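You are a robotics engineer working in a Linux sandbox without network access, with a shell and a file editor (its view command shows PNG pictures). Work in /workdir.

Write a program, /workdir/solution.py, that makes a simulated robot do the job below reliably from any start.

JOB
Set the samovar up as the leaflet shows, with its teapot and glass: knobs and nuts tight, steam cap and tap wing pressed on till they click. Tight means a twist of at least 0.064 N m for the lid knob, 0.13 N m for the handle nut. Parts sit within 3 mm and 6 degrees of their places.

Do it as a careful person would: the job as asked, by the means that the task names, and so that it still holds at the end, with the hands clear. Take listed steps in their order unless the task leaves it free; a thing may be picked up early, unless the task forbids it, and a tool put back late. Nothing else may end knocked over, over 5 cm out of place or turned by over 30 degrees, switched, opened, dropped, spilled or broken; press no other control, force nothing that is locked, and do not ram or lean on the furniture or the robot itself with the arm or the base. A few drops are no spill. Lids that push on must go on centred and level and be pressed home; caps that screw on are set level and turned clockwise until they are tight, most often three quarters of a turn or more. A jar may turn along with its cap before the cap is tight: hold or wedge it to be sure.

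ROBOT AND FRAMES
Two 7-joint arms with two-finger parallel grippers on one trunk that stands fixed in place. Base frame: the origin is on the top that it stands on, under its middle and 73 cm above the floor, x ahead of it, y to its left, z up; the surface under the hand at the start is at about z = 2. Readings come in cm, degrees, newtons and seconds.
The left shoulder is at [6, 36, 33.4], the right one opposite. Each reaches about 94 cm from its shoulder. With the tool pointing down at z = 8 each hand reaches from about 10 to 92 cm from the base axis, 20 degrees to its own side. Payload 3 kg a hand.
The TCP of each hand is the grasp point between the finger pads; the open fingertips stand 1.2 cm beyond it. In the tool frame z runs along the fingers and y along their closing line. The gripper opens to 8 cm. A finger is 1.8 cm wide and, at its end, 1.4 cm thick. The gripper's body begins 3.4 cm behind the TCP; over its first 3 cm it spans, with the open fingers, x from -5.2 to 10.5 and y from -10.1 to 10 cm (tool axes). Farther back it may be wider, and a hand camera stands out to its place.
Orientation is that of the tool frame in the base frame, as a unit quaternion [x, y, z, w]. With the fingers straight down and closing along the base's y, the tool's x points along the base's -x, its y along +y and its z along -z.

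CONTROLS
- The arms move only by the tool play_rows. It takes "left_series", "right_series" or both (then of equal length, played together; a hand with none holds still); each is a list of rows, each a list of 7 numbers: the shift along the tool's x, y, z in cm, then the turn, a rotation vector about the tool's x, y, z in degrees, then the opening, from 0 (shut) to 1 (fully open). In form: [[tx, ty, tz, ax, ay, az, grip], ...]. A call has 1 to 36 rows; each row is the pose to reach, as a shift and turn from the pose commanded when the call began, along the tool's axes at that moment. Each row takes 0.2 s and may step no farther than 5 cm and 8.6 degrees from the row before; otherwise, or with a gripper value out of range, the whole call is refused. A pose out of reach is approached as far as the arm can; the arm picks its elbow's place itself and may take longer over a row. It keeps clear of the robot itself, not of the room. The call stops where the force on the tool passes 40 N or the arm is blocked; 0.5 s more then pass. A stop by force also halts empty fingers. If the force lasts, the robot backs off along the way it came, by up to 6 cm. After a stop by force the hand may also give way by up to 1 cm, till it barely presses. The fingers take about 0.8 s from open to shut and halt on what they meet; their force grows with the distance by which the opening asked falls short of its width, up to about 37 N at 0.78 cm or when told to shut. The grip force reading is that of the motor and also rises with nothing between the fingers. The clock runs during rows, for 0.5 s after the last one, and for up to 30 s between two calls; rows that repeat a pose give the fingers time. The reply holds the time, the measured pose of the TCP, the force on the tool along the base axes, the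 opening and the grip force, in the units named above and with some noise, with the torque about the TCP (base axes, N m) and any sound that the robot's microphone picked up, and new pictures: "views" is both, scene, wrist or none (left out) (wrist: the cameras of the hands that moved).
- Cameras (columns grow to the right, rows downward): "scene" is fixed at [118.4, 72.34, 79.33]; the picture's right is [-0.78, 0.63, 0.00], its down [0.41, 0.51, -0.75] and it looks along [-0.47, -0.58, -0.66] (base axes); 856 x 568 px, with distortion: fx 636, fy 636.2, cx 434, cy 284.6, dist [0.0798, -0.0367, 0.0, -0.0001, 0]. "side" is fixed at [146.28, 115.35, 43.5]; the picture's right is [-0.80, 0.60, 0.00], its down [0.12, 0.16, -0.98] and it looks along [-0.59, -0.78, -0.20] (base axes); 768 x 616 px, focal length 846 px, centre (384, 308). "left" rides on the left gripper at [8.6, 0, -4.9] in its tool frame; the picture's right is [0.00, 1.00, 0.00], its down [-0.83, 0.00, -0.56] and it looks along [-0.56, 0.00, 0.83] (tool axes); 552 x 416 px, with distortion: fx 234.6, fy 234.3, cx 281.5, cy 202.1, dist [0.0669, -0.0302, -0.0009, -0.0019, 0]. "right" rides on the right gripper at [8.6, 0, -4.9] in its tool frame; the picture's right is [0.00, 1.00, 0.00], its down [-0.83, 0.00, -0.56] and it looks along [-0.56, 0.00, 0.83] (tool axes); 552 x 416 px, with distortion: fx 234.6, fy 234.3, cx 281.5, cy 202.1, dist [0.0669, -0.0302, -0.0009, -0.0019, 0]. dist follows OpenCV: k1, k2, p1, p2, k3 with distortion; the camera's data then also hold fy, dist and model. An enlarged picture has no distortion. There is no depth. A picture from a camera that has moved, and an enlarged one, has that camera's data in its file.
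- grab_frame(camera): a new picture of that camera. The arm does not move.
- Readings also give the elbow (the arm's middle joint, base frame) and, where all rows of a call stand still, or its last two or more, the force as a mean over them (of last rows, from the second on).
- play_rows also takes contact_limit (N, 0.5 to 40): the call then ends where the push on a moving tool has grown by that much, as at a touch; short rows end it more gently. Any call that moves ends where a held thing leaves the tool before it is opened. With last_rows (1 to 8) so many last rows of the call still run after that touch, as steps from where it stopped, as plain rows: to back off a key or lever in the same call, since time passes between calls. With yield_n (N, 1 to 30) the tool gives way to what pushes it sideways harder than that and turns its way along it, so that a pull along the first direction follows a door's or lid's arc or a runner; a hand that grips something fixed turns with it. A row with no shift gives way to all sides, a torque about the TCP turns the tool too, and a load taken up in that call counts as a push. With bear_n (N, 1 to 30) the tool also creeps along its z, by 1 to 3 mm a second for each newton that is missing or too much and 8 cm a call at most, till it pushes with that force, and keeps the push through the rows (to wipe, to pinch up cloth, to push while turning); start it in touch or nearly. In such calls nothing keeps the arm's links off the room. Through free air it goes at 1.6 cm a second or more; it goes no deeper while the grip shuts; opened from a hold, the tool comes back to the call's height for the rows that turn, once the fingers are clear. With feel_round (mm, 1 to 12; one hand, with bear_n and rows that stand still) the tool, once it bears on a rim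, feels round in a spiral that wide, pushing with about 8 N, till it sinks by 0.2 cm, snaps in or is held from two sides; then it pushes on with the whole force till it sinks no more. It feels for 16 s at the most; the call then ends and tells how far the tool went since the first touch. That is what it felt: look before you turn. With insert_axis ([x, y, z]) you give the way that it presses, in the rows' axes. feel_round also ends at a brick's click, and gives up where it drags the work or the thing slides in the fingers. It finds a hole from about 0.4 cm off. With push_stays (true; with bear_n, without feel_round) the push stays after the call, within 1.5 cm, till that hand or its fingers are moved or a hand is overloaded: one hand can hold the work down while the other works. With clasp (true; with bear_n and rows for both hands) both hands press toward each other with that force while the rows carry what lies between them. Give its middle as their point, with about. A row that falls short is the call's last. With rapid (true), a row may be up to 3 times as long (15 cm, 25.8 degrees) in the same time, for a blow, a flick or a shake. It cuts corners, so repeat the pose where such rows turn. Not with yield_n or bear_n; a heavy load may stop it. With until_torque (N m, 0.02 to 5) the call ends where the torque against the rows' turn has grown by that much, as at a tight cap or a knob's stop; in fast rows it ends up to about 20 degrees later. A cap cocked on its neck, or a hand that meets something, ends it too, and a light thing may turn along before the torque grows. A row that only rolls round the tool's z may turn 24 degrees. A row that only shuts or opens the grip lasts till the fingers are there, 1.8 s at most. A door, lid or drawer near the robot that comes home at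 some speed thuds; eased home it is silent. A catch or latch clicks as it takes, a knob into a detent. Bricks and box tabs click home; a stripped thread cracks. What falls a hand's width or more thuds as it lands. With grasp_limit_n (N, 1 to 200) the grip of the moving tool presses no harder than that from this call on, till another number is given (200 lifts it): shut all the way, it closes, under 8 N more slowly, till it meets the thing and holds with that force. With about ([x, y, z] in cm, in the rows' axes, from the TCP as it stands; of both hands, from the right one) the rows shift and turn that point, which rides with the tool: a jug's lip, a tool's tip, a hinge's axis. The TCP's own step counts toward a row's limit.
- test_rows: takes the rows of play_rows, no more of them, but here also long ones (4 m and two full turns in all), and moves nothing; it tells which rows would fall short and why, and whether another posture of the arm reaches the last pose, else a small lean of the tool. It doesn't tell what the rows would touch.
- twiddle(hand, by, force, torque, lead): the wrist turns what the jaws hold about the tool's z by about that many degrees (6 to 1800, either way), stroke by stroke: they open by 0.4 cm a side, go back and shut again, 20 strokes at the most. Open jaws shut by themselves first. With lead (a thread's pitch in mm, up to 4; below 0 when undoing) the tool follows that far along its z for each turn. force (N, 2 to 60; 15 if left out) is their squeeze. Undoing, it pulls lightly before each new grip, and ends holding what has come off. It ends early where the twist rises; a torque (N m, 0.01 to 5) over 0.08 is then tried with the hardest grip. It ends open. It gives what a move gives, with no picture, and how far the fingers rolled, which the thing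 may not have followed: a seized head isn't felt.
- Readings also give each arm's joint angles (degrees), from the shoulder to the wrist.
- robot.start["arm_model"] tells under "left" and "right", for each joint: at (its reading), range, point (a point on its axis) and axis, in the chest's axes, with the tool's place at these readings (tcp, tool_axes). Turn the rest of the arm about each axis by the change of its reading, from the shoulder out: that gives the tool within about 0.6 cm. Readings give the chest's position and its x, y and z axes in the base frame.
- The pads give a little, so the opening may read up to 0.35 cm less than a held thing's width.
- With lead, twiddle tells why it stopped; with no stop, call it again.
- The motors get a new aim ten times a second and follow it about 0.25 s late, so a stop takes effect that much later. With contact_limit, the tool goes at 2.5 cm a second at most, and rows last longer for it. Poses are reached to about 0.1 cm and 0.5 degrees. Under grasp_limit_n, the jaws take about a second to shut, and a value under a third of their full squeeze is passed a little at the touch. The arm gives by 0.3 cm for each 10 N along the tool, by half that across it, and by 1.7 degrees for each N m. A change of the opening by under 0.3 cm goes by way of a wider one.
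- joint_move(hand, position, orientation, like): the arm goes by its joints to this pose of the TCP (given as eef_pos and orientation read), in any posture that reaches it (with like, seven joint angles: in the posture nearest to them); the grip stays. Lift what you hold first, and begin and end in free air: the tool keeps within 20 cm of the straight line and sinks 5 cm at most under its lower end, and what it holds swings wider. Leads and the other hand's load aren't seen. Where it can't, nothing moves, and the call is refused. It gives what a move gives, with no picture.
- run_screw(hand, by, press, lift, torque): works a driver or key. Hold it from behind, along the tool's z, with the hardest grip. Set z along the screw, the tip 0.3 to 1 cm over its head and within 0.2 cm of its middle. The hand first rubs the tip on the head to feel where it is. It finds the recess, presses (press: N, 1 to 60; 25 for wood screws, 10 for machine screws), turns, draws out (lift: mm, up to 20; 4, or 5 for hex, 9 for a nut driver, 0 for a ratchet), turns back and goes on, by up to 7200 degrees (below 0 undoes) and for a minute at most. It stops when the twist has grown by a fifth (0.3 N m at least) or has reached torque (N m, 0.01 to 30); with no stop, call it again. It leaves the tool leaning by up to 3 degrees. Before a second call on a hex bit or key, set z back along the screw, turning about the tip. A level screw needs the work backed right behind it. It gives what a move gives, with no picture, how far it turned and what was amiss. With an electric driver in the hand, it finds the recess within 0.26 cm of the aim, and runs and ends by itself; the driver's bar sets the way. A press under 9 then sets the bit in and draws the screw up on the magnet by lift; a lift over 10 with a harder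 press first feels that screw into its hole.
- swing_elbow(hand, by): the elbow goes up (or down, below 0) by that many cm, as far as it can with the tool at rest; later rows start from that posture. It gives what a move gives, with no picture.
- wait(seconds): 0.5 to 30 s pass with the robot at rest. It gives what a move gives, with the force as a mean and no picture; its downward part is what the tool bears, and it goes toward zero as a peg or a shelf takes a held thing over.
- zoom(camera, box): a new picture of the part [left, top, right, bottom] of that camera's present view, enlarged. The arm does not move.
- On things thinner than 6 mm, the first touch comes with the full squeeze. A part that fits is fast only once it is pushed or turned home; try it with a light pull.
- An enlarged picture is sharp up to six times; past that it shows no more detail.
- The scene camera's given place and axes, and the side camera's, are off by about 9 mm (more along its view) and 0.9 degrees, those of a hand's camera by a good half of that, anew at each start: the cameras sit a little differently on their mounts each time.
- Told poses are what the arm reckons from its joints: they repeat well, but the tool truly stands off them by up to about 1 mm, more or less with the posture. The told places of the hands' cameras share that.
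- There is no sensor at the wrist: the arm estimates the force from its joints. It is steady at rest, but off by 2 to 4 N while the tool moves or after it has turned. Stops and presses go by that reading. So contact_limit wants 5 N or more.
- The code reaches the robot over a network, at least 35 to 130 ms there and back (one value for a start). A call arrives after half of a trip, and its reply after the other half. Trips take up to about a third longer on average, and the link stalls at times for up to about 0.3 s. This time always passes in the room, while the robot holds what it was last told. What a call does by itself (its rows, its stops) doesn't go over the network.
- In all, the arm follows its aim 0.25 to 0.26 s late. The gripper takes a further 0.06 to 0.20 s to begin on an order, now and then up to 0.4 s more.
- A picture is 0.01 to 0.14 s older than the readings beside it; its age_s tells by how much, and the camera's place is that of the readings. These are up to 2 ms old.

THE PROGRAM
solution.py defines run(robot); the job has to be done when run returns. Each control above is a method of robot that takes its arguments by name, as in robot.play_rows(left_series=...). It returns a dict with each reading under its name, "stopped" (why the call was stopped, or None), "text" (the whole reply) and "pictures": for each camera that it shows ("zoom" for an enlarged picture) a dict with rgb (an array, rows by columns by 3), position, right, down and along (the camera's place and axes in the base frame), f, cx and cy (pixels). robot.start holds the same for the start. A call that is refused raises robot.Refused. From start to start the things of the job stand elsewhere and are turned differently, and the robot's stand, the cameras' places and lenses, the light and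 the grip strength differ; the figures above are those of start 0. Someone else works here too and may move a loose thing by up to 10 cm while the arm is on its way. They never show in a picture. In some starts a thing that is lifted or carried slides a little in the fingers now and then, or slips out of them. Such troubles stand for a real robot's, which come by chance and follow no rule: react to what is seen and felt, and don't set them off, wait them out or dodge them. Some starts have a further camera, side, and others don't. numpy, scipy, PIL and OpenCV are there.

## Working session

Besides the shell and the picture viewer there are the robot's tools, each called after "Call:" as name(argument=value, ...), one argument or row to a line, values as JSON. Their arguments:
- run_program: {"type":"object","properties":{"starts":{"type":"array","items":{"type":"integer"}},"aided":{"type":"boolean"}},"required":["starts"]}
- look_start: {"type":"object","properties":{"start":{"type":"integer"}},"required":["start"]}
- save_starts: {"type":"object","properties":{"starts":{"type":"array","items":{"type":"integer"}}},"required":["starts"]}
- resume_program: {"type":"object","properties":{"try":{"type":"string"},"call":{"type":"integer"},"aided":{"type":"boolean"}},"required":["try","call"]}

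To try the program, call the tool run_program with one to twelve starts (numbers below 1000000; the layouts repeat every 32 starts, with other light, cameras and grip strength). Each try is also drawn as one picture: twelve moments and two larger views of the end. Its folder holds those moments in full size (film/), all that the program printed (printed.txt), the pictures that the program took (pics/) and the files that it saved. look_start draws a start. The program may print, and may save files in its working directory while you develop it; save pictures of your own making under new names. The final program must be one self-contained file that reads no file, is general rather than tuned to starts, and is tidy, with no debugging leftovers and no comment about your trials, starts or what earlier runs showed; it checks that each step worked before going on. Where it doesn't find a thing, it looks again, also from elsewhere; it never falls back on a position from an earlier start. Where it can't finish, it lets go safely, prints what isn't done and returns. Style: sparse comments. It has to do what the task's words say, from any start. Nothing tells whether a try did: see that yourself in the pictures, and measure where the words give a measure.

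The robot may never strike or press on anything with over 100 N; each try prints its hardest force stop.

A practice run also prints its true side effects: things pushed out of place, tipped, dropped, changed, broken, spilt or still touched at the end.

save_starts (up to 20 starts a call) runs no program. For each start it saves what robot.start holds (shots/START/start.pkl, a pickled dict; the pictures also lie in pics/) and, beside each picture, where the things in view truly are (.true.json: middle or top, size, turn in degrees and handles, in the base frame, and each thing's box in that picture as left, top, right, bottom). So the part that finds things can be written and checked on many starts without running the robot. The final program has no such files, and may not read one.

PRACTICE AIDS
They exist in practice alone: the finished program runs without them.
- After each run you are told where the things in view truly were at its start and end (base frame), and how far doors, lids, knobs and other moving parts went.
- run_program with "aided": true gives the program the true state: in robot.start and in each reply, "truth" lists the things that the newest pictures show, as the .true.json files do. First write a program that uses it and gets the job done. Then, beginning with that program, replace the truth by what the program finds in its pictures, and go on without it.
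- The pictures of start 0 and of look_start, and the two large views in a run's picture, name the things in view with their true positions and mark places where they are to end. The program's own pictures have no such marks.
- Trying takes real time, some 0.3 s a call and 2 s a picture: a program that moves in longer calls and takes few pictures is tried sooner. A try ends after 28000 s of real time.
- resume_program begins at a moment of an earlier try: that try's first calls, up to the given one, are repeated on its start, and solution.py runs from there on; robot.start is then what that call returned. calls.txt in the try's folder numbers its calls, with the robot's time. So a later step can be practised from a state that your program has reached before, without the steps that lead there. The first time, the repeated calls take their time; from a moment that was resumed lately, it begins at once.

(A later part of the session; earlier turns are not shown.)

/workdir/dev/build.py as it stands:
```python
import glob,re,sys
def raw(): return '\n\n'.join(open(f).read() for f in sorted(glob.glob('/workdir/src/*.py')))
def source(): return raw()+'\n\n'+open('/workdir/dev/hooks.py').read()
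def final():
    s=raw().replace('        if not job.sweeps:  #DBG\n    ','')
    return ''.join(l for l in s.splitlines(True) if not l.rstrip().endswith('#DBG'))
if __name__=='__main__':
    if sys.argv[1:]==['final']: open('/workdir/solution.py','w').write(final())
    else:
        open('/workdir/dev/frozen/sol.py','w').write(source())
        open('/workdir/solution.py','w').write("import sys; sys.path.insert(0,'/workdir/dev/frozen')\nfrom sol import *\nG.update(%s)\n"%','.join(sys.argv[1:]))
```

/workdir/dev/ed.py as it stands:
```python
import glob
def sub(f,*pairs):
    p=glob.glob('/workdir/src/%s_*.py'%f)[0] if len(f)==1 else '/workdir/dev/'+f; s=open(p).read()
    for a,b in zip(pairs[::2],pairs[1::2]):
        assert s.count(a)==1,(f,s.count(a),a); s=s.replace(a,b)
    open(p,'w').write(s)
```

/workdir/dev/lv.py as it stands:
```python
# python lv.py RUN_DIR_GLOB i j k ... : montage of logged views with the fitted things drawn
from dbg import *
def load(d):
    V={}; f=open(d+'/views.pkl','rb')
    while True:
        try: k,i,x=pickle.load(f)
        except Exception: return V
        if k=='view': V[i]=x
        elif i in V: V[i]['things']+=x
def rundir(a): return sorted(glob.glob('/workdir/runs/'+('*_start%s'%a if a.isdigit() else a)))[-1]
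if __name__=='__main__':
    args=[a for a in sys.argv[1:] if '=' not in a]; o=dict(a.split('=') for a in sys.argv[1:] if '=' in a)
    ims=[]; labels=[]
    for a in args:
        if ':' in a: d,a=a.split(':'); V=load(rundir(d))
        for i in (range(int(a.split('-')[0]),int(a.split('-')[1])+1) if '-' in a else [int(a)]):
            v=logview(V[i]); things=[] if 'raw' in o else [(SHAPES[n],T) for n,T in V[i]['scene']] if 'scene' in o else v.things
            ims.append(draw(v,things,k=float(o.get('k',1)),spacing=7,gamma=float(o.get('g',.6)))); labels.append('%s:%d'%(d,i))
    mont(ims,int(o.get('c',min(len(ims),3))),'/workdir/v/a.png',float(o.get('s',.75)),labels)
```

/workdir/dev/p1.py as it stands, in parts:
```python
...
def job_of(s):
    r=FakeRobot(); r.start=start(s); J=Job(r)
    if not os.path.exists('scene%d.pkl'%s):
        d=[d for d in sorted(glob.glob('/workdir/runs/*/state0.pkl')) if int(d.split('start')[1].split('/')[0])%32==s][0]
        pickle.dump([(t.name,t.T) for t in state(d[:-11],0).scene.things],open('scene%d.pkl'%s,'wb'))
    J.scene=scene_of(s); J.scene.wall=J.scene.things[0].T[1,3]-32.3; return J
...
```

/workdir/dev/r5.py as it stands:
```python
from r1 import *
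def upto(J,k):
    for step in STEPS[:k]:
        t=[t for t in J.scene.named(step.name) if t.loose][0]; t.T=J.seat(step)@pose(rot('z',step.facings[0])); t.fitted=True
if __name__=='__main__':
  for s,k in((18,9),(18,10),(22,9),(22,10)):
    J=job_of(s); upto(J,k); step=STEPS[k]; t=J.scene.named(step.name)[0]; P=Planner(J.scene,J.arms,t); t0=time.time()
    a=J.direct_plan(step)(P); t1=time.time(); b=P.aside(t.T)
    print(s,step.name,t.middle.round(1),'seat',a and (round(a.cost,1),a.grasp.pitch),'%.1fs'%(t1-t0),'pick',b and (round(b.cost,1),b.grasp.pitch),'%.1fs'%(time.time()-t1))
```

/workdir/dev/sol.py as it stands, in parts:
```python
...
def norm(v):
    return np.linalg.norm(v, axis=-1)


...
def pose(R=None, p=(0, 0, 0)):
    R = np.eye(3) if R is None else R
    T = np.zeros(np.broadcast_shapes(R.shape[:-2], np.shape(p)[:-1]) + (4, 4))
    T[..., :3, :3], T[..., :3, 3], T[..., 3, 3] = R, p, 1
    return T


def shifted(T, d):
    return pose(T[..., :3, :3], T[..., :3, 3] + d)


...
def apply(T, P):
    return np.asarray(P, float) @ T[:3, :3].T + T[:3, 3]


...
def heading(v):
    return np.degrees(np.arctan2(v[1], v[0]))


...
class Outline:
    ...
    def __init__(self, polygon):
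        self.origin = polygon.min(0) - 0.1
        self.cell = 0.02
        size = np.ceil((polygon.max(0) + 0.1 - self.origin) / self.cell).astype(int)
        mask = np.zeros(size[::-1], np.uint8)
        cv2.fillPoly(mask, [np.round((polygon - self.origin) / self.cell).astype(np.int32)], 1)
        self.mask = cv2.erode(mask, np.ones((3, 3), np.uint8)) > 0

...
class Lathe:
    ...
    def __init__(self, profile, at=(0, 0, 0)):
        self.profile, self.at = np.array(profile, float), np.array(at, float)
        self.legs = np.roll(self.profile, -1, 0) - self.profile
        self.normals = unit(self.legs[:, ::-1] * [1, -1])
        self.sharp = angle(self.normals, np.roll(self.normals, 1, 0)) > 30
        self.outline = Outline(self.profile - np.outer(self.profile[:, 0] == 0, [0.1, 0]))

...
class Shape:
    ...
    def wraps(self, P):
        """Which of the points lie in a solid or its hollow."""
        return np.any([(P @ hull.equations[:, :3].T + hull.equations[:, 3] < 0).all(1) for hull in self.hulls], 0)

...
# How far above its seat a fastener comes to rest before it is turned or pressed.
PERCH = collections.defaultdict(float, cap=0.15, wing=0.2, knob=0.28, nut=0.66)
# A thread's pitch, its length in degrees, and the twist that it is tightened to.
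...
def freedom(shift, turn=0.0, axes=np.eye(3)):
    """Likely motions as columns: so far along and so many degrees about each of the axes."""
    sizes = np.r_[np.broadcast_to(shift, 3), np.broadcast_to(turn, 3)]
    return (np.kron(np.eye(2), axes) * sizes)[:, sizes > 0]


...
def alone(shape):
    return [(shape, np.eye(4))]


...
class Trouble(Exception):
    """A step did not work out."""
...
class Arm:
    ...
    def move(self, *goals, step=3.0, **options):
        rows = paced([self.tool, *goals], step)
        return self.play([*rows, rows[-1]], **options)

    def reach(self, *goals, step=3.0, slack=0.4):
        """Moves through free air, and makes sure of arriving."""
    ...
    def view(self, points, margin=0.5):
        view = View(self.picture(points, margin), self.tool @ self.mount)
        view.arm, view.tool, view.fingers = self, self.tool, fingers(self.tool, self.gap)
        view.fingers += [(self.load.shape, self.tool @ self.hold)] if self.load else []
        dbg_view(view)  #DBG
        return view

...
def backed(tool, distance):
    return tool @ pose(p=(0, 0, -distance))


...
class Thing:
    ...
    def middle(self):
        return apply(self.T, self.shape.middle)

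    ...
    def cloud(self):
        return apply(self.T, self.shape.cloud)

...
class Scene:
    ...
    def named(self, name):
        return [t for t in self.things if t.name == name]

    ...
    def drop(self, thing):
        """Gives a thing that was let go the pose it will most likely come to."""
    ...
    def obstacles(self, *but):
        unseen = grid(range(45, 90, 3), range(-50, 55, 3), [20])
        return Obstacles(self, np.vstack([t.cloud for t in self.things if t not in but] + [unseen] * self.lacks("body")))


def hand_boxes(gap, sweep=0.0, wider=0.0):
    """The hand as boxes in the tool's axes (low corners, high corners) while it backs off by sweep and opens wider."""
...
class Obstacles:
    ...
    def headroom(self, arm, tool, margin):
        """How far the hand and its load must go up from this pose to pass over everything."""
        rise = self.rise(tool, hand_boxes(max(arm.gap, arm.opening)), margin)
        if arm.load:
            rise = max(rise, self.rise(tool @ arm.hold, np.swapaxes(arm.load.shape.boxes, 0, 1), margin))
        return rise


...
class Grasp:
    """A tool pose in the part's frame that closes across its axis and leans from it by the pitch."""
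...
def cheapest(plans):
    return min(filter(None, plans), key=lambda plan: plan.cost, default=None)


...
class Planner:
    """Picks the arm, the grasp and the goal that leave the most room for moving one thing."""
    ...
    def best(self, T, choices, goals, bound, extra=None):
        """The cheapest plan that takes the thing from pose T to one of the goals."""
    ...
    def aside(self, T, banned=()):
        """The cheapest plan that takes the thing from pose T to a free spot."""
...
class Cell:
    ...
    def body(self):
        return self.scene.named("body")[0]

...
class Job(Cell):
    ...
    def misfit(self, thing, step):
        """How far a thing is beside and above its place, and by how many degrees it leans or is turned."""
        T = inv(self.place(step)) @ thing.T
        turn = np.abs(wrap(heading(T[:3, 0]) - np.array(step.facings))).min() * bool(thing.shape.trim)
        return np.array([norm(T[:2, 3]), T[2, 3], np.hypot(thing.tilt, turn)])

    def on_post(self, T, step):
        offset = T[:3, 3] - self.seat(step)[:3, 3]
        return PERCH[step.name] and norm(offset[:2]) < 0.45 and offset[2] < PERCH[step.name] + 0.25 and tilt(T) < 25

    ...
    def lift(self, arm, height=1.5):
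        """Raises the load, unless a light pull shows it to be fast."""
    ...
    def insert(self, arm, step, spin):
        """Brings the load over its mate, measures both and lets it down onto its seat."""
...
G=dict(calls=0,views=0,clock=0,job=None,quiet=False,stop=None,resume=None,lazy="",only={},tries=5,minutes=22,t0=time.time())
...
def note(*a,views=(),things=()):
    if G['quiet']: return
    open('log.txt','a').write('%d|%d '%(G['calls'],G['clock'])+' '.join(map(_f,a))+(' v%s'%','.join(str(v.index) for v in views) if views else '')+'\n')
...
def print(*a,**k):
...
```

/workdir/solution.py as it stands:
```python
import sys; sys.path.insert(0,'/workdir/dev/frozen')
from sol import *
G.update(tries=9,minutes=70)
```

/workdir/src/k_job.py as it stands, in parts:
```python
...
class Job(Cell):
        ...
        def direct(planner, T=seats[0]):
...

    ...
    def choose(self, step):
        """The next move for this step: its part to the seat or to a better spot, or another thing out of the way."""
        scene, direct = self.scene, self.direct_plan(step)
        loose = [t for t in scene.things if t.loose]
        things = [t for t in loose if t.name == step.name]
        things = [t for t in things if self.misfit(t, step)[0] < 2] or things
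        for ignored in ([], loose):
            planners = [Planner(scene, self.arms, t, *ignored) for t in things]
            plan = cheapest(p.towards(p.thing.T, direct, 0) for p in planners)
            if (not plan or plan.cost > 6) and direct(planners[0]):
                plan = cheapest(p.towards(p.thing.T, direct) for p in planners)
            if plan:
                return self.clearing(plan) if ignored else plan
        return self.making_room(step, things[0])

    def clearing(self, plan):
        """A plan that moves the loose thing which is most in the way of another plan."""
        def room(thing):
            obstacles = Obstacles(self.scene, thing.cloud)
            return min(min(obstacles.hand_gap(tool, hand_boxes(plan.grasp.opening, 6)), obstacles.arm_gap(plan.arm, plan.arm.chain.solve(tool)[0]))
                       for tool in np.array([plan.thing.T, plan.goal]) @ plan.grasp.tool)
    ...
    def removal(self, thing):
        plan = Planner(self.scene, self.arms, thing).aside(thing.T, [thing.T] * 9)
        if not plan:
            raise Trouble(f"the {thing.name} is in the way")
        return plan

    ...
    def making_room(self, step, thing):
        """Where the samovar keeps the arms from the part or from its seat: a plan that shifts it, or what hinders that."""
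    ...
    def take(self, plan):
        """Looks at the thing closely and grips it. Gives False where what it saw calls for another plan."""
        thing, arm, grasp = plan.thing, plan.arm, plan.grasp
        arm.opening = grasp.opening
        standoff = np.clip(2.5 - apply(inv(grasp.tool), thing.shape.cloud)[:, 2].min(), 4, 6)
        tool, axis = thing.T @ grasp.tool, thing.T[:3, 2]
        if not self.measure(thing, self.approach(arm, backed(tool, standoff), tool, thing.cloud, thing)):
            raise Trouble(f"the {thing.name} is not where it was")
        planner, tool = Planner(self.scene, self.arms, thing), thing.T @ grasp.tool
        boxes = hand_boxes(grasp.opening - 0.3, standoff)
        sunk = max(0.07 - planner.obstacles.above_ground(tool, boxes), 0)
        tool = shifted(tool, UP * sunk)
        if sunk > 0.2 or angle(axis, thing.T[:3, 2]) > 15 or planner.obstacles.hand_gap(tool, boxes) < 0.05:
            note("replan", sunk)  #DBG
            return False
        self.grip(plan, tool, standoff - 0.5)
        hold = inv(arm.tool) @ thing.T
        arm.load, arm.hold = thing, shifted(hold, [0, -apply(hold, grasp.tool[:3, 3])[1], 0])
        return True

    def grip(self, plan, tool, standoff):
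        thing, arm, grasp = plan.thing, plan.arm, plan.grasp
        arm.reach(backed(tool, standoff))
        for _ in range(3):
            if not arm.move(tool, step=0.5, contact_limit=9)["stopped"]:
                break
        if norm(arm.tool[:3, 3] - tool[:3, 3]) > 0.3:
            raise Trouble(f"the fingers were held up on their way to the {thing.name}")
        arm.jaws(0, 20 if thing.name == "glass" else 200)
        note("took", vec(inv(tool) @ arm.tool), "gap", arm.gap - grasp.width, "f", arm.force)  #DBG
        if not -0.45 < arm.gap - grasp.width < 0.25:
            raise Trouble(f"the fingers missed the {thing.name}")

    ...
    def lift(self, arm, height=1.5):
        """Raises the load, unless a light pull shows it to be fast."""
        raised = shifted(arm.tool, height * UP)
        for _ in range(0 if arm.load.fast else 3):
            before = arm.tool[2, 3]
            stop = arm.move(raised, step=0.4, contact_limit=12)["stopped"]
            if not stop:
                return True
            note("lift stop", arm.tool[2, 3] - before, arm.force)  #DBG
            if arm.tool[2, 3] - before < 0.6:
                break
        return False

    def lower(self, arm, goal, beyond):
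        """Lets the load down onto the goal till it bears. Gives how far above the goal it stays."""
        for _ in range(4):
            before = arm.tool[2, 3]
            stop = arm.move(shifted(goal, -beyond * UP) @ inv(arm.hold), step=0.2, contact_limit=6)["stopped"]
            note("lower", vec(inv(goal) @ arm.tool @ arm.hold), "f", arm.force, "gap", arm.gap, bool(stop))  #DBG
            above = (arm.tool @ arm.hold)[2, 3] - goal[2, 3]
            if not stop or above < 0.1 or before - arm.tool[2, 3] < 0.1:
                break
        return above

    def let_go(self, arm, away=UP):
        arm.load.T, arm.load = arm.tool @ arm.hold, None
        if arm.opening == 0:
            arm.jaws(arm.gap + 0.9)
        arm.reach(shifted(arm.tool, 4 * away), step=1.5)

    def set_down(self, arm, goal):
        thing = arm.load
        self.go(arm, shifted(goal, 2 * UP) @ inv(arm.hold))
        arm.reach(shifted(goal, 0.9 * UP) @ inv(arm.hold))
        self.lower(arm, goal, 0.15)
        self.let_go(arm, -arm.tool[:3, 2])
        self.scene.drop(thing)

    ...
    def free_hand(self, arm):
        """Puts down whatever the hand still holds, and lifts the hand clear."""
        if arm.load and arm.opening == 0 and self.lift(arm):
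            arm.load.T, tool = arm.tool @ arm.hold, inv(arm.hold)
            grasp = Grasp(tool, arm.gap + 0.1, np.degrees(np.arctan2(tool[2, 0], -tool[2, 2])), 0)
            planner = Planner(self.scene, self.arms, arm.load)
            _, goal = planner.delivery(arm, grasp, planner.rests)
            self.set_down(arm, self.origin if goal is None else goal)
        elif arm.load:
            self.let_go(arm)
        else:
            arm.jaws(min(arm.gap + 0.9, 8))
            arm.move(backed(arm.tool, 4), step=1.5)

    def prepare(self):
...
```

```bash
cd /workdir; dev/lg 58 5 6 | sed -E 's/SCENE peg mat.*body/SURVEY body/' | cut -c1-200 | head -20; sed -n '297,300p' runs/031_start58/joints.txt; sed -n '296,300p' runs/031_start58/calls.txt; for f in runs/02[6-9]*/log.txt runs/03*/log.txt; do echo -n "$(echo $f | cut -c6-17) "; grep " hold " $f | tr -d '[]' | awk '{d=sqrt($4*$4+$5*$5+$6*$6); a=sqrt($7*$7+$8*$8); if(d>0.35||a>3) printf "%.2f/%.0f ", d,a} END{print ""}'; done
```

```text
284|472 ==== STEP 5 grip
284|472 PLAN grip seat right cost 0.83 pitch 0 w 2.34 yaw -39 -59 cpu 53
294|487 measure grip [0.03 -0.02 0.07 0 0 0] at [64.12 -24.16 2.87] tilt 0.10 sup [0.72 0.86] [316, 316, 316] v81,82
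297|492 took [-0.02 -0.02 0.04 0.11 -0.04 -0.01] gap -0.30 f [-2.40 -0.20 0.60]
299|497   ! play_rows [65.98 -12.00 24.58] thud None 
299|497 PRINT the grip slipped out of the fingers; looking again
311|518 SCENE  LACKS ['grip'] cpu 55.58
363|562 SCENE peg mat 0 (69,-24), cup mat 0 (69,34), grip 91 (74,4) t90 LACKS [] cpu 76.77
363|562 PLAN grip seat right cost 1.29 pitch -6 w 2.34 yaw 99 130 cpu 78
372|595 measure grip [-0.04 0.03 0.05 0 0 0] at [72.33 -33.01 2.85] tilt 0.09 sup [0.66 0.74] [234, 233, 234] v123,124
375|600 took [0.03 0.02 -0.05 0.10 0.07 -0.16] gap -0.16 f [1.40 1.30 0.50]
382|610 mate body [-0.02 0.04 0.01] -0.19 sup 0.56 v125,126
383|610 hold -0.02 [-0.02 0 -0.03 0.26 -0.08 0] gap 2.18 sup 0.78 v127
386|620 lower [0.04 0 0.06 -0.35 -0.06 0.17] f [-0.20 -2.00 -1.60] gap 2.18 True
391|625 measure grip [-0.02 -0.01 0.09 0 0 0] at [62.01 -4.79 13.89] tilt 0.37 sup [0.75 0.78] [274, 274, 274] v128,129
391|625 VERIFY grip [0.03 0.09 0]
392|626 ==== STEP 6 grip
297 -1 492.7 11.8 33.5 -0.3 116.7 0.3 29.8 51.3 29.8 -31.11 55.18 -2.4 -0.2 0.6 2.04
298 -1 494.5 11.8 31.5 -0.3 117.2 0.3 31.3 51.3 29.11 -31.21 55.99 2.0 -1.5 -3.0 2.04
299 -1 497.0 23.7 21.5 -2.0 102.2 0.6 56.2 81.4 23.81 -28.49 59.8 0.5 -1.0 -3.7 0.0
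300 -1 498.0 23.6 21.5 -2.0 102.2 0.6 56.2 81.4 23.81 -28.49 59.8 0.2 -1.4 -3.4 1.01
296 491.5 s play_rows
297 492.7 s play_rows
298 494.5 s play_rows
299 497.0 s play_rows
300 498.0 s play_rows
026_start12/ 
026_start14/ 
026_start25/ 
026_start30/ 
027_start29/ 
027_start3/l 
027_start9/l 
028_start10/ 
028_start24/ 
028_start27/ 
029_start10/ 
029_start3/l 
029_start4/l 
030_start33/ 
030_start37/ 
030_start38/ 
030_start39/ 
030_start43/ 
030_start48/ 0.44/1 
031_start49/ 
031_start51/ 
031_start52/ 
031_start58/ 
031_start60/ 
031_start63/ 
```

```bash
cd /workdir/dev; python lv.py 63:64 65 66 67 c=2 s=1 scene=1; sed -n '162,176p' ../runs/031_start63/joints.txt | cut -d' ' -f1,3,14-
```

```text
162 210.9 0.8 1.0 -0.2 1.78
163 212.3 1.1 0.0 -0.5 1.78
164 213.4 1.1 0.7 -0.1 1.78
165 215.6 -0.7 -0.1 -0.2 1.78
166 216.9 0.0 0.0 0.5 1.78
167 221.7 0.3 1.2 0.6 1.78
168 223.1 -0.2 0.1 0.7 1.78
169 225.1 0.0 -0.3 -1.2 1.78
170 226.9 0.6 -0.9 0.9 1.78
171 227.9 1.0 -0.6 -0.5 1.78
172 229.1 1.3 -0.8 -0.2 1.78
173 229.1 1.3 -0.8 -0.2 1.78
174 230.8 -6.1 0.5 0.4 1.81
175 230.8 -6.1 0.5 0.4 1.81
176 232.6 -2.3 1.2 -3.5 1.78
```

View /workdir/v/a.png

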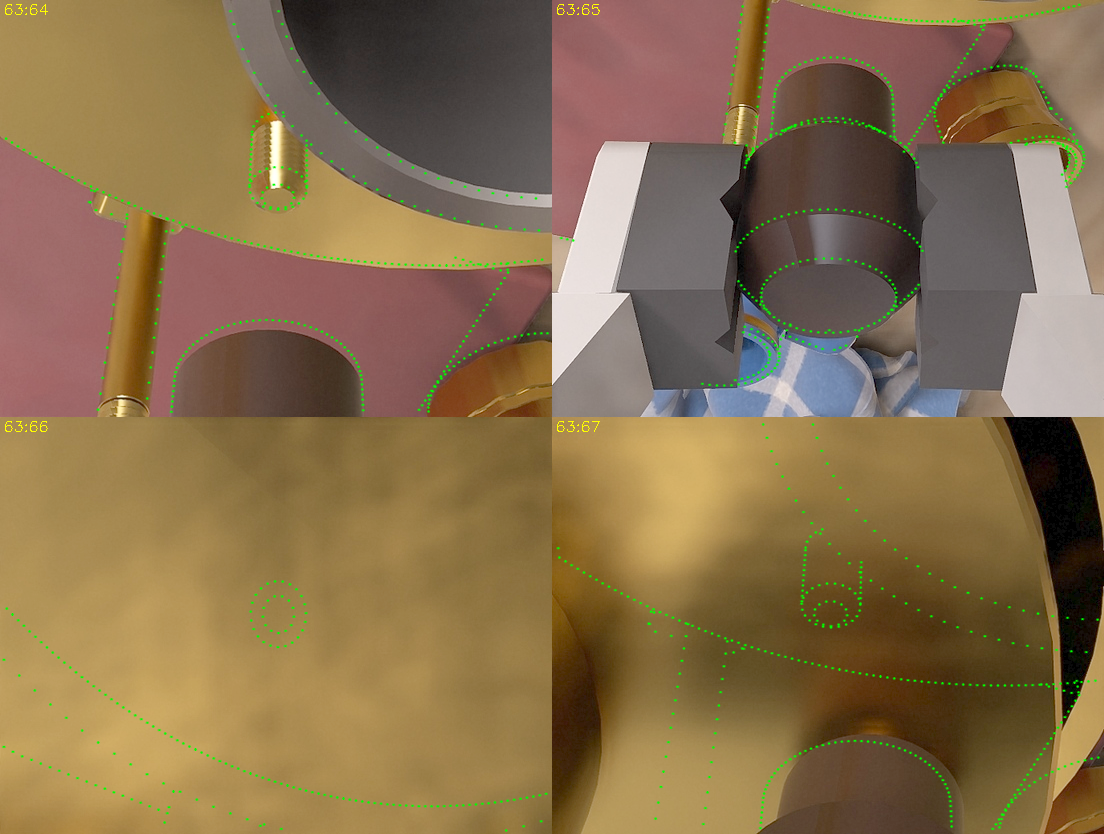

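```bash
cd /workdir/dev; cat p1.py r1.py dbg.py | cut -c1-260; cat ../src/d_kin.py
```

```text
# mock planning over saved scenes
from lv import *
def job_of(s):
    r=FakeRobot(); r.start=start(s); J=Job(r)
    if not os.path.exists('scene%d.pkl'%s):
        d=[d for d in sorted(glob.glob('/workdir/runs/*/state0.pkl')) if int(d.split('start')[1].split('/')[0])%32==s][0]
        pickle.dump([(t.name,t.T) for t in state(d[:-11],0).scene.things],open('scene%d.pkl'%s,'wb'))
    J.scene=scene_of(s); J.scene.wall=J.scene.things[0].T[1,3]-32.3; return J
if __name__=='__main__':
  for s in map(int,sys.argv[1:]):
    J=job_of(s); out=[]; T0=time.time()
    for step in STEPS:
        if not any(t.loose for t in J.scene.named(step.name)): out.append('NO '+step.name); continue
        for k in range(5):
            t0=time.time()
            try: p=J.choose(step); final=p.final
            except Trouble as e: out.append('FAIL %s %s %ds'%(e,[(t.middle.round(1).tolist(),int(t.tilt)) for t in J.scene.named(step.name) if t.loose],time.time()-t0)); t=[t for t in J.scene.named(step.name) if t.loose][0]; t.T=J.seat(step)@pose(rot('z',step.
            dt=time.time()-t0
            if not final or p.cost>5 or dt>5: out.append('%s%s %s%.1f p%d%s'%(p.thing.name,'' if final else ' STAGE(%d>%d)'%(p.thing.tilt,angle(p.goal[:3,2],UP)+.5),p.arm.hand[0],p.cost,p.grasp.pitch,' %ds'%dt if dt>5 else ''))
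            p.thing.T=shifted(p.goal,-UP*LET_GO[step.name]*final)
            if final: p.thing.fitted=True; break
            J.scene.drop(p.thing)
        else: out.append('LOOP'); t=[t for t in J.scene.named(step.name) if t.loose][0]; t.T=J.seat(step)@pose(rot('z',step.facings[0])); t.fitted=True
    print(s,'%ds'%(time.time()-T0),'; '.join(out),flush=True)
from p1 import *
import builtins; print=builtins.print
def tscene(s):
    if glob.glob('scene%d.pkl'%s) or glob.glob('/workdir/runs/*_start%d/state0.pkl'%s): return job_of(s)
    r=FakeRobot(); r.start=start(s); J=Job(r); S=J.scene; S.things=scene_of(0).things[:2]
    for q in truth(s):
        n=NAMES[q['name']]; R=rot('z',q['yaw']-90*(n in('body','lid'))); c=np.array(q['centre'])-R@[5*(n=='body')+1.05*(n=='holder'),0,0]
        S.things.append(Thing(n,pose(R,(c[0],c[1],2)))); 
        if n!='body': S.things[-1].T[2,3]=S.ground(S.things[-1].cloud).max()
    S.wall=-66; return J
if __name__=='__main__':
  for s in map(int,sys.argv[1:]):
    J=tscene(s); b=J.body; O=Obstacles(J.scene,b.cloud); out=[]
    for t in J.scene.things:
        if not t.loose or t.middle[0]<76 or abs(t.middle[1]-b.T[1,3])>22: continue
        res=[]
        for offs in ([0],[-1.5,1.5],[-2.8,2.8]):
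            best=(-9,)
            for a in J.arms:
                P=grid(range(0,360,5),np.arange(-75,76,5),offs); w,h,d=HOLDS[t.name][0]; c=apply(t.T,UP*h)
                T=pose(rot('z',P[:,0])@DOWN@rot('y',P[:,1]),c)@pose(p=np.c_[0*P[:,2],P[:,2]*(w<3.5),0*P[:,2]-d[-1]]); ok=O.above_ground(T,hand_boxes(3))>0; T=T[ok]; P=P[ok]
                q,cost=a.chain.postures(T,2.); i,j=np.nonzero(np.isfinite(cost))
                if len(i):
                    g=O.arm_gap(a,q[i,j]); k=g.argmax(); best=max(best,(round(g[k],1),a.hand[0],int(P[i[k],1])))
            res.append('%s'%' '.join(map(str,best)))
            if best[0]>3: break
        if len(res)>1: out.append('%s(%.1f,%.1f) %s'%(t.name,*t.middle[:2],' | '.join(res)))
    print(s,'body',b.T[:2,3].round(1),int(heading(b.T[:3,0])),'; '.join(out),flush=True)
import os; os.environ['OMP_NUM_THREADS']=os.environ['OPENBLAS_NUM_THREADS']='1'
import sys,pickle,glob,time; sys.path.insert(0,'/workdir/dev')
import build; exec(compile(build.source(),'/workdir/dev/sol.py','exec')); open('/workdir/dev/sol.py','w').write(build.source())
from mont import mont
from truth import truth,start
np.set_printoptions(precision=3,suppress=True,linewidth=170)
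def draw(view,things,k=2,spacing=4,crop=None,gamma=.7):
    im=cv2.resize((255*(view.rgb[...,::-1]/255.)**gamma).astype(np.uint8),None,fx=k,fy=k,interpolation=cv2.INTER_CUBIC)
    U=[]
    for m in things:
        P,D=sight(view,*m,[o for o in things if o is not m],spacing)
        uv=(view.project(P)+.5)*k-.5; U.append(uv)
        for u in uv: cv2.circle(im,(int(u[0]*16),int(u[1]*16)),10,(0,255,0),-1,cv2.LINE_AA,4)
    if crop is not None and len(U[0]):
        a=np.maximum(U[0].min(0)-crop,0).astype(int); b=(U[0].max(0)+crop).astype(int); im=im[a[1]:b[1],a[0]:b[0]]
    return im
def delta(v): return pose(Rotation.from_rotvec(v[3:],degrees=True).as_matrix(),v[:3])
def vec(T): return np.r_[T[:3,3],rotvec(T[:3,:3])]
def plane(v,O,ex,ez,xr,zr,ppc,grid=True):
    from prof import rect
    R=v.camera; p=dict(rgb=v.rgb,position=v.eye,right=R[:3,0],down=R[:3,1],along=R[:3,2],f=v.f,cx=v.centre[0],cy=v.centre[1])
    return rect(p,np.array(O,float),np.array(ex,float),np.array(ez,float),xr,zr,ppc,grid)
def logview(p):
    v=View(p,p['camera']); v.fingers=[(FINGER,f) for f in p['fingers']]; v.things=[(SHAPES[n],T) for n,T in p['things']]; v.tag=p['tag']+' '+' '.join(n for n,T in p['things']); return v
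def loadlog(run): return pickle.load(open(glob.glob('/workdir/runs/%03d_*/log.pkl'%int(run))[0],'rb'))
_lv=logview
def logview(p):
    if 'png' in p: p=dict(p,rgb=cv2.imdecode(p['png'],1))
    return _lv(p)
def survey(s): return pickle.load(open([f for f in sorted(glob.glob('/workdir/runs/*_start%d/log.pkl'%s)) if 14<=int(f.split('/')[-2][:3])<=18][-1],'rb'))
def bgr(v,g=.8): return (255*(v.rgb[...,::-1]/255.)**g).astype(np.uint8)
SV=[2,3,4,7,9,10,15,16,22,24,27,29]
def sweep_views(s,tags=('sweep',)): return [logview(p) for p in survey(s) if p['tag'] in tags]
cv2.setNumThreads(1)
NAMES={'fire tube':'tube','glass holder':'holder','handle grip':'grip','handle nut':'nut','lid knob':'knob','samovar body':'body','samovar crown':'crown','samovar lid':'lid','small teapot':'teapot','small teapot lid':'potlid','tap spindle':'spindle','tea strai
def true_near(s,t):
    m=apply(t.T,t.shape.middle+np.array([{'body':5,'holder':1.05}.get(t.name,0),0,0]))
    q=min(truth(s%32),key=lambda q:norm(q['centre']-m)); return NAMES[q['name']],norm(q['centre']-m),q
def scene_of(s):
    S=Scene(); S.things=[Thing(*t) for t in pickle.load(open('/workdir/dev/scene%d.pkl'%s,'rb'))]; return S
G['quiet']=True
class FakeRobot:
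    Refused=KeyError
def state(d,k):
    G['robot']=FakeRobot(); return _U(open('%s/state%d.pkl'%(d,k),'rb')).load()[0]
# ---------------------------------------------------------------- arm kinematics

class Chain:
    """One arm's kinematics. The left arm is the right arm's mirror image."""
    UPPER, FORE, CRANK, WRIST, TOOL = 31.6, 38.4, 8.25, 8.8, 20.7
    # Spheres that fill the arm: link, centre in the link's frame, radius.
    SPHERES = np.array([
        (0, 0, 0, 13, 5.7), (0, 0, 0, 19, 5.7), (0, 1.5, 1, 24, 5.7), (0, 5.2, 4, 27.6, 5.7), (1, 0, 6.5, 0, 5.7), (1, 0, 0, 0, 5.7),
        (1, 0, -6.5, 0, 5.7), (1, -5, -2.5, 5, 5.7), (1, -8.25, 0, 11, 5.7), (1, -8.25, 0, 17, 5.7), (2, 0, 4, -15, 5),
        (2, 0, 3, -8, 4.5), (2, 0, 8, -7, 4.8), (2, 0, 8, 0, 5.4), (3, 0, 0, 0, 5.6), (3, -8.8, 0, -4, 4.8), (3, -8.8, 0, 2, 4.8),
        (3, -8.8, 0, 6, 4.8)])

    def __init__(self, hand, start):
        model = start["arm_model"][hand]
        self.limits = np.array(model["range"], float)
        self.shoulder = np.array(start["chest position"]) + model["point"][0]
        self.sign = np.array([1.0] * 7 if hand == "right" else [-1, 1, -1, 1, -1, 1, -1])

    def frames(self, q):
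        """Poses of the upper arm, the elbow, the forearm, the wrist and the tool."""
        R = [rot(axis, turn) for axis, turn in zip("zyzyzyz", np.moveaxis(q * self.sign, -1, 0))]
        links = [pose(R[0] @ R[1] @ R[2], self.shoulder)]
        for turn, offset in zip(R[3:], ([self.CRANK, 0, self.UPPER], [-self.CRANK, 0, self.FORE], 0 * UP, [-self.WRIST, 0, self.TOOL])):
            links.append(links[-1] @ pose(turn, offset))
        return np.stack(links, -3)

    def tool(self, q):
        return self.frames(q)[..., -1, :, :]

    def spheres(self, q):
        links = self.frames(q)[..., self.SPHERES[:, 0].astype(int), :3, :]
        return dot(links[..., :3], self.SPHERES[:, None, 1:4] * [1, self.sign[0], 1]) + links[..., 3], self.SPHERES[:, 4]

    def follow(self, q, tools):
        """The postures that the arm takes by itself along a path, each the nearest to the one before."""
        path = []
        for tool in np.repeat(tools, 2, 0):
            misses = inv(tool) @ self.tool(q + np.eye(8, 7, -1))
            misses = np.c_[misses[:, :3, 3], rotvec(misses[:, :3, :3]) / 3]
            J = misses[1:] - misses[0]
            q = np.clip(q - J @ np.linalg.solve(J.T @ J + 0.001 * np.eye(6), misses[0]), *self.limits.T)
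            path.append(q)
        return np.array(path[1::2])

    def postures(self, T, step):
        """Elbow-up joint angles for poses T at each step of the last joint, and how awkward each is."""
        rolls = np.arange(*self.limits[6], step)
        R6 = T[:, None, :3, :3] @ rot("z", -rolls * self.sign[6])
        tool, pitch = R6[..., 2], R6[..., 1]
        line = T[:, None, :3, 3] - self.TOOL * tool + self.WRIST * R6[..., 0] - self.shoulder
        d, u = norm(line), unit(line)
        a, b = np.hypot(self.UPPER, self.CRANK), np.hypot(self.FORE, self.CRANK)
        at_wrist = np.arccos(np.clip((b * b + d * d - a * a) / (2 * b * d), -1, 1)) + np.arctan(self.CRANK / self.FORE)
        at_root = np.arccos(np.clip((a * a + d * d - b * b) / (2 * a * d), -1, 1)) + np.arctan(self.CRANK / self.UPPER)
        n = pitch - dot(u, pitch)[..., None] * u
        c = dot(u, pitch) / np.tan(at_wrist) / np.maximum(norm(n), 1e-6)
        m = np.cross(u, unit(n))
        m *= np.where(m[..., 2:] < 0, -1, 1)
        w = np.clip(c, -1, 1)[..., None] * unit(n) + np.sqrt(np.clip(1 - c * c, 0, 1))[..., None] * m
        fore = np.cos(at_wrist)[..., None] * u - np.sin(at_wrist)[..., None] * w
        upper = np.cos(at_root)[..., None] * u + np.sin(at_root)[..., None] * w
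        hinge = np.cross(w, u)
        lean = np.where(dot(upper[..., :2], u[..., :2]) < 0, -1, 1)
        swing = np.arctan2(lean * upper[..., 1], lean * upper[..., 0])

        def between(v0, v1, about):
            return np.arctan2(dot(np.cross(v0, v1), about), dot(v0, v1))

        q = np.degrees(np.stack([swing, lean * np.arccos(np.clip(upper[..., 2], -1, 1)),
                                 between(level(np.degrees(swing) + 90), hinge, upper), at_wrist + at_root,
                                 between(hinge, pitch, fore), between(fore, tool, pitch), 0 * d], -1)) * self.sign
        q[..., 6] = rolls
        room = np.minimum(q - self.limits[:, 0], self.limits[:, 1] - q).min(-1)
        cost = (hinge[..., 2] / 0.5) ** 2 + (q[..., 2] / 120) ** 2 + (q[..., 4] / 90) ** 2 + np.maximum(1 - room / 20, 0)
        cost += np.maximum(1.4 + d - a - b, 0) ** 2
        return q, np.where((d < a + b - 0.15) & (np.abs(c) <= 1) & (room > 4), cost, np.inf)

    def solve(self, T):
        """The most natural posture for each pose, and its cost (infinite where out of reach)."""
        single = T.ndim == 2
        q, cost = self.postures(T.reshape(-1, 4, 4), 0.5 if single else 3.0)
        best = (np.arange(len(q)), cost.argmin(1))
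        return (q[best][0], cost[best][0]) if single else (q[best], cost[best])
```

```bash
cd /workdir/dev; python - <<'EOF'
from ed import sub
sub('h','''Plan = collections.namedtuple''','''def pinches(thing):
    """Rough grasps from every side, good enough to draw a thing out of a tight spot."""
    found = []
    for turn, lean, across, depth in itertools.product(range(0, 360, 6), range(-56, 57, 7), (0, -0.6, 0.6), (0.3, 0.85)):
        tool = pose(rot("z", turn) @ DOWN @ rot("y", lean), thing.middle) @ pose(p=(across, 0, -depth))
        x, y, z = apply(inv(tool), thing.cloud).T
        width = 2 * np.abs(y[(np.abs(x) < 1.1) & (z < 1.4)]).max(initial=0)
        if 0 < width < 7:
            found.append(Grasp(inv(thing.T) @ tool, width, lean, abs(lean) / 25 + 2 * abs(across) + depth + width / 2, True))
    return found


Plan = collections.namedtuple''','''    def __init__(self, tool, width, pitch, cost):
        self.tool, self.width, self.pitch, self.cost = tool, width, pitch, cost
''','''    def __init__(self, tool, width, pitch, cost, rough=False):
        self.tool, self.width, self.pitch, self.cost, self.rough = tool, width, pitch, cost, rough
''','''    def towards(self''','''    def drawing_out(self):
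        """The cheapest plan that takes the thing as it lies to a free spot."""
        thing = self.thing
        turns = pose(rot("z", np.arange(0, 360, 45.0))) @ shifted(thing.T, -np.r_[thing.middle[:2], thing.cloud[:, 2].min()])
        goals = [(0.3 * rank, goal) for rank, spot in enumerate(self.spots) for goal in shifted(turns, spot)]
        return self.best(thing.T, pinches(thing), lambda grasp: goals, 40)

    def towards(self''')
EOF
cat > r6.py <<'EOF'
# how often a part dropped near the samovar can be picked
from r5 import *
seed=int(sys.argv[1]); rng=np.random.default_rng(seed); T0=time.time()
while time.time()-T0<float(sys.argv[2]):
    s=rng.choice([26,31,9,28,7]); k=rng.choice([2,3,5,6,7,8,9,10,11,13,14,15,16]); J=job_of(s); upto(J,k); step=STEPS[k]; t=[t for t in J.scene.named(step.name) if t.loose][0]
    O=J.scene.obstacles(t)
    while True:
        p=rng.uniform([-16,-16],[19,16]); t.T=pose(Rotation.random(random_state=rng).as_matrix(),apply(J.body.T,[*p,3])); J.scene.drop(t)
        P=t.cloud[t.cloud[:,2]>3.]
        if O.tree.query(P)[0].min()>.4 and not J.body.shape.wraps(apply(inv(J.body.T),P)).any() and t.middle[0]>45: break
    m=apply(inv(J.body.T),t.middle); P=Planner(J.scene,J.arms,t,*[x for x in J.scene.things if x.loose]); t0=time.time(); b=P.drawing_out(); t1=time.time(); a=P.aside(t.T)
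    print(s,t.name,int(t.tilt),'r %.1f'%norm(m[:2]),'az %d'%heading(m),'aside',a and int(a.cost),'%ds'%(time.time()-t1),'pinch',b and (int(b.cost),b.grasp.pitch),'%ds'%(t1-t0),flush=True)
EOF
(timeout 560 python r6.py 1 420 > o1 2>&1 &); timeout 560 python r6.py 2 420 > o2 2>&1; sleep 20; cat o1 o2 | sort -k5 -n | cut -c1-100 | awk '{n++} /None/{print} END{print n}'
```

```text
9 spindle 90 r 6.3 az -164 aside None 0s pinch None 9s
26 nut 90 r 7.6 az -123 aside None 1s pinch None 8s
28 grip 89 r 7.7 az 169 aside None 0s pinch None 15s
7 cap 90 r 7.7 az 146 aside None 1s pinch None 7s
31 knob 90 r 7.8 az -162 aside None 0s pinch None 7s
7 grip 90 r 7.9 az -22 aside None 0s pinch None 13s
31 potlid 0 r 8.5 az -108 aside None 6s pinch (8, -35) 23s
31 holder 90 r 8.7 az 90 aside None 1s pinch None 26s
9 nut 89 r 8.7 az 13 aside None 1s pinch None 8s
28 holder 177 r 8.8 az -59 aside None 5s pinch (8, -35) 20s
7 cap 135 r 9.2 az 48 aside None 1s pinch (5, -28) 6s
9 knob 90 r 9.3 az -91 aside None 1s pinch None 6s
28 spindle 90 r 9.4 az -141 aside None 0s pinch (6, -21) 9s
7 wing 76 r 9.5 az -143 aside None 0s pinch (5, -28) 14s
9 grip 89 r 9.6 az -55 aside None 0s pinch (8, -21) 10s
7 grip 90 r 9.7 az -140 aside None 0s pinch (6, -21) 11s
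7 potlid 0 r 10.0 az -7 aside None 6s pinch None 24s
28 glass 86 r 10.1 az 76 aside 18 1s pinch None 9s
9 glass 86 r 10.1 az 74 aside None 1s pinch None 11s
31 holder 90 r 10.4 az -40 aside None 2s pinch (5, -21) 9s
28 grip 89 r 10.8 az -169 aside None 0s pinch (5, -14) 5s
31 potlid 0 r 11.0 az 149 aside None 4s pinch (6, 42) 11s
7 spindle 79 r 11.1 az -119 aside None 0s pinch (5, -21) 4s
9 cap 139 r 11.1 az 151 aside None 0s pinch (3, -14) 1s
31 spindle 90 r 11.2 az 156 aside None 0s pinch None 2s
7 holder 90 r 11.3 az 50 aside None 1s pinch (3, -14) 2s
28 spindle 79 r 11.6 az 154 aside None 0s pinch (5, -7) 2s
9 strainer 82 r 12.0 az -85 aside None 0s pinch None 11s
9 grip 89 r 12.3 az -69 aside None 0s pinch (7, -28) 4s
9 holder 177 r 12.3 az -82 aside None 1s pinch None 5s
7 holder 90 r 12.9 az 139 aside None 0s pinch (5, -28) 7s
31 nut 90 r 13.0 az -32 aside None 0s pinch (4, -7) 3s
26 glass 86 r 13.1 az -161 aside None 0s pinch (9, -7) 5s
9 nut 132 r 13.1 az 164 aside None 1s pinch (3, -7) 2s
9 glass 86 r 14.1 az 43 aside None 1s pinch None 8s
9 crown 81 r 14.2 az -94 aside None 0s pinch None 7s
7 nut 90 r 14.5 az 4 aside None 0s pinch None 5s
31 nut 90 r 15.5 az -32 aside None 0s pinch (3, 0) 2s
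26 knob 90 r 15.6 az -145 aside None 0s pinch (4, 7) 2s
26 wing 103 r 16.5 az -169 aside None 0s pinch (6, -14) 2s
7 nut 90 r 16.6 az -23 aside None 0s pinch None 3s
129
```

```bash
cd /workdir/dev; python - <<'EOF'
from ed import sub
sub('h','goals = [(0.3 * rank, goal) for rank','goals = [(0.3 * rank + 1 + goal[0, 2], goal) for rank')
sub('c','knob=0.28','knob=0.33')
sub('k','''                return self.clearing(plan) if ignored else plan
        return self.making_room(step, things[0])
''','''                return self.clearing(plan) if ignored else plan
        if direct(planners[0]):
            for ignored in ([], loose):
                plan = cheapest(Planner(scene, self.arms, t, *ignored).drawing_out() for t in things)
                if plan:
                    return self.clearing(plan) if ignored else plan
        return self.making_room(step, things[0])
''','''        plan = Planner(self.scene, self.arms, thing).aside(thing.T, [thing.T] * 9)
''','''        planner = Planner(self.scene, self.arms, thing)
        plan = planner.aside(thing.T, [thing.T] * 9) or planner.drawing_out()
''','''        tool, axis = thing.T @ grasp.tool, thing.T[:3, 2]
''','''        planner, tool, axis = Planner(self.scene, self.arms, thing), thing.T @ grasp.tool, thing.T[:3, 2]
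        if planner.obstacles.headroom(arm, backed(tool, standoff), 0.5) > 0:
            standoff = 6
''','''        planner, tool = Planner(self.scene, self.arms, thing), thing.T @ grasp.tool
        boxes = hand_boxes(grasp.opening - 0.3, standoff)
''','''        tool, boxes = thing.T @ grasp.tool, hand_boxes(grasp.opening - 0.3, standoff)
''','''20 if thing.name == "glass" else 200''','''20 if thing.name == "glass" or grasp.rough else 200''',
'''        if not -0.45 < arm.gap - grasp.width < 0.25:''','''        if not (0.2 if grasp.rough else grasp.width - 0.45) < arm.gap < grasp.width + 0.25:''',
'''        """Raises the load, unless a light pull shows it to be fast."""
        raised = shifted(arm.tool, height * UP)
        for _ in range(0 if arm.load.fast else 3):
            before = arm.tool[2, 3]
            stop = arm.move(raised, step=0.4, contact_limit=12)["stopped"]
            if not stop:
                return True
            note("lift stop", arm.tool[2, 3] - before, arm.force)  #DBG
            if arm.tool[2, 3] - before < 0.6:
                break
        return False
''','''        """Raises the load, unless a light pull shows it to be fast."""
        thing, start, raised = arm.load, arm.tool, shifted(arm.tool, height * UP)
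        thing.T = start @ arm.hold
        if thing.cloud[:, 2].min() < MAT + 0.2 and self.scene.obstacles(thing).headroom(arm, start, 0.1) > 4:
            raised = backed(start, 6)
        for _ in range(0 if thing.fast else 3):
            before = arm.tool[2, 3]
            stop = arm.move(raised, step=0.4, contact_limit=12)["stopped"]
            if not stop and not self.hooked(arm):
                return True
            note("lift stop", arm.tool[2, 3] - before, arm.force)  #DBG
            if not stop or arm.tool[2, 3] - before < 0.6:
                self.lower(arm, thing.T, 0)
                break
        return False

    def hooked(self, arm):
        """Whether the part that a fastener sat on has risen with it."""
        foot = arm.load.T[:3, 3]
        under = min((t for t in self.scene.things if t.fitted), key=lambda t: norm(t.cloud - foot).min(), default=None)
        if not (PERCH[arm.load.name] and under and norm(under.cloud - foot).min() < 1.3):
            return False
        views, others = [arm.view(under.cloud, 1)], self.scene.others(under, arm.load)
        stayed, rose = (fit(alone(under.shape), T, views, freedom(0.1, 2), 0.4, others)[1]
                        for T in (under.T, arm.tool @ arm.hold @ inv(arm.load.T) @ under.T))
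        note("hooked", under.name, stayed, rose, views=views, things=[under])  #DBG
        return rose > stayed
''','''    def set_down(self, arm, goal):
        thing = arm.load
        self.go(arm, shifted(goal, 2 * UP) @ inv(arm.hold))
        arm.reach(shifted(goal, 0.9 * UP) @ inv(arm.hold))
''','''    def set_down(self, arm, goal, doubt=0.9):
        thing = arm.load
        self.go(arm, shifted(goal, (doubt + 1.1) * UP) @ inv(arm.hold))
        arm.reach(shifted(goal, doubt * UP) @ inv(arm.hold))
''','self.origin if goal is None else goal)','self.origin if goal is None else goal, 3)')
sub('k','''            arm.move(backed(arm.tool, 4), step=1.5)
''','''            arm.move(backed(arm.tool, 6 if self.scene.obstacles().headroom(arm, arm.tool, 1) > 0 else 2), step=1.5, contact_limit=20)
''')
EOF
grep -n "def choose" -A24 ../src/k_job.py
```

```text
49:    def choose(self, step):
50-        """The next move for this step: its part to the seat or to a better spot, or another thing out of the way."""
51-        scene, direct = self.scene, self.direct_plan(step)
52-        loose = [t for t in scene.things if t.loose]
53-        things = [t for t in loose if t.name == step.name]
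54-        things = [t for t in things if self.misfit(t, step)[0] < 2] or things
55-        for ignored in ([], loose):
56-            planners = [Planner(scene, self.arms, t, *ignored) for t in things]
57-            plan = cheapest(p.towards(p.thing.T, direct, 0) for p in planners)
58-            if (not plan or plan.cost > 6) and direct(planners[0]):
59-                plan = cheapest(p.towards(p.thing.T, direct) for p in planners)
60-            if plan:
61-                return self.clearing(plan) if ignored else plan
62-        if direct(planners[0]):
63-            for ignored in ([], loose):
64-                plan = cheapest(Planner(scene, self.arms, t, *ignored).drawing_out() for t in things)
65-                if plan:
66-                    return self.clearing(plan) if ignored else plan
67-        return self.making_room(step, things[0])
68-
69-    def clearing(self, plan):
70-        """A plan that moves the loose thing which is most in the way of another plan."""
71-        def room(thing):
72-            obstacles = Obstacles(self.scene, thing.cloud)
73-            return min(min(obstacles.hand_gap(tool, hand_boxes(plan.grasp.opening, 6)), obstacles.arm_gap(plan.arm, plan.arm.chain.solve(tool)[0]))
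```

```bash
cd /workdir/dev; python - <<'EOF'
from ed import sub
sub('k','''        if not (thing.fast or self.on_post(thing.T, step)) and self.lift(arm):
            self.insert(arm, step, spin)
        elif step.mate == "lid":''','''        if not self.on_post(thing.T, step) and self.lift(arm):
            self.insert(arm, step, spin)
        elif self.misfit(thing, step)[0] > 2:
            raise Trouble(f"the {thing.name} is caught")
        elif step.mate == "lid":''','''            else:
                self.lift(plan.arm)
                self.set_down(plan.arm, plan.goal)
''','''            elif self.lift(plan.arm):
                self.set_down(plan.arm, plan.goal)
            else:
                raise Trouble(f"the {plan.thing.name} is caught")
''','''        for trial in range(3):
            work =''','''        slack = G.get("slack", slack)  #DBG
        for _ in range(3):
            work =''')
EOF
python build.py tries=4 minutes=30 'resume="/workdir/runs/031_start58/state6.pkl"' stop=7; (timeout 500 python mock.py 4 | cut -c1-500 > o1 &); timeout 500 python mock.py 10 | cut -c1-600; sleep 5; cat o1
```

```text
10 109s sim 930 calls 526 jm 61: tube(89>180) r5 p-45; knob(0>0) r5 p-15; grip(0>0) r6 p45; nut(0>0) r6 p-7; body(0>0) l15 p30 32s; LOOK[9. 5. 2.]; nut(0>6) l12 p45; strainer(80>90) l14 p-82; body(0>0) l15 p30; LOOK[0. 0. 0.]; strainer(82>0) r6 p60; holder(21>0) l5 p30 
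4 82s sim 756 calls 417 jm 36: nut(91>90) r25 p-105; nut(90>12) r8 p60; body(0>0) r7 p-10 34s; LOOK[ 3. -0. -7.]; nut(0>0) r9 p45 
```

Call:
resume_program(
  try="031_start58",
  call=392,
)

```text
start 58: the program crashed; ended at 627 s after 0 calls; force stops 0; side effects: none; picture: runs/032_start58/film.png
truly, at the start (base frame, cm): samovar body middle [67.0, 5.3, 10.4], turned 90.0 degrees; fire tube middle [67.2, -30.0, 10.3], turned 170.0 degrees; samovar lid middle [52.8, -13.8, 3.9], turned 96.0 degrees; handle grip middle [72.3, -33.1, 4.8], turned -85.0 degrees; handle grip middle [64.1, -24.2, 4.8], turned 156.0 degrees; samovar crown middle [67.0, 23.2, 4.6], turned -31.0 degrees; tap spindle middle [77.2, 49.3, 4.1], turned -170.0 degrees; small teapot middle [61.1, 39.3, 6.3], turned -180.0 degrees; tea strainer middle [85.4, 7.5, 4.2], turned -166.0 degrees; small teapot lid middle [84.4, 21.9, 3.6], turned -75.0 degrees; glass holder middle [69.6, 52.4, 3.8], turned -48.0 degrees; waisted tea glass middle [75.5, 37.3, 6.4], turned 117.0 degrees; lid knob middle [60.5, -33.3, 4.0], turned -68.0 degrees; handle nut middle [87.5, -37.6, 2.9], turned -82.0 degrees; lid knob middle [64.4, -9.4, 3.2], turned -66.0 degrees; handle nut middle [86.9, -4.2, 2.9], turned -24.0 degrees
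truly, at the end (base frame, cm): samovar body middle [67.0, 5.3, 10.4], turned 90.0 degrees; fire tube middle [62.1, 5.3, 15.3], turned 170.0 degrees; samovar lid middle [62.0, 5.3, 19.2], turned 91.0 degrees; handle grip middle [62.0, -4.9, 15.8], turned -54.0 degrees; handle grip middle [74.1, 4.2, 3.6], turned 152.0 degrees; samovar crown middle [67.0, 23.2, 4.6], turned -31.0 degrees; tap spindle middle [77.2, 49.3, 4.1], turned -170.0 degrees; small teapot middle [61.1, 39.3, 6.3], turned -180.0 degrees; tea strainer middle [85.4, 7.5, 4.2], turned -166.0 degrees; small teapot lid middle [84.4, 21.9, 3.6], turned -75.0 degrees; glass holder middle [69.6, 52.4, 3.8], turned -48.0 degrees; waisted tea glass middle [75.5, 37.3, 6.4], turned 117.0 degrees; lid knob middle [62.0, 0.7, 20.2], turned -66.0 degrees; handle nut middle [87.5, -37.6, 2.9], turned -82.0 degrees; lid knob middle [61.9, 9.9, 20.2], turned -75.0 degrees; handle nut middle [86.9, -4.2, 2.9], turned -24.0 degrees
Traceback (most recent call last):
  File "/workdir/dev/frozen/sol.py", line 2113, in run
    job, left = Job(robot), list(STEPS)
                ~~~^^^^^^^
  File "/workdir/dev/frozen/sol.py", line 1666, in __init__
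    super().__init__(robot)
    ~~~~~~~~~~~~~~~~^^^^^^^
  File "/workdir/dev/frozen/sol.py", line 1510, in __init__
    self.arms = [Arm(robot, hand) for hand in HANDS]
                 ~~~^^^^^^^^^^^^^
  File "/workdir/dev/frozen/sol.py", line 641, in __init__
    self.lens = robot.start["pictures"][hand]
                ~~~~~~~~~~~~~~~~~~~~~~~^^^^^^
KeyError: 'right'
```

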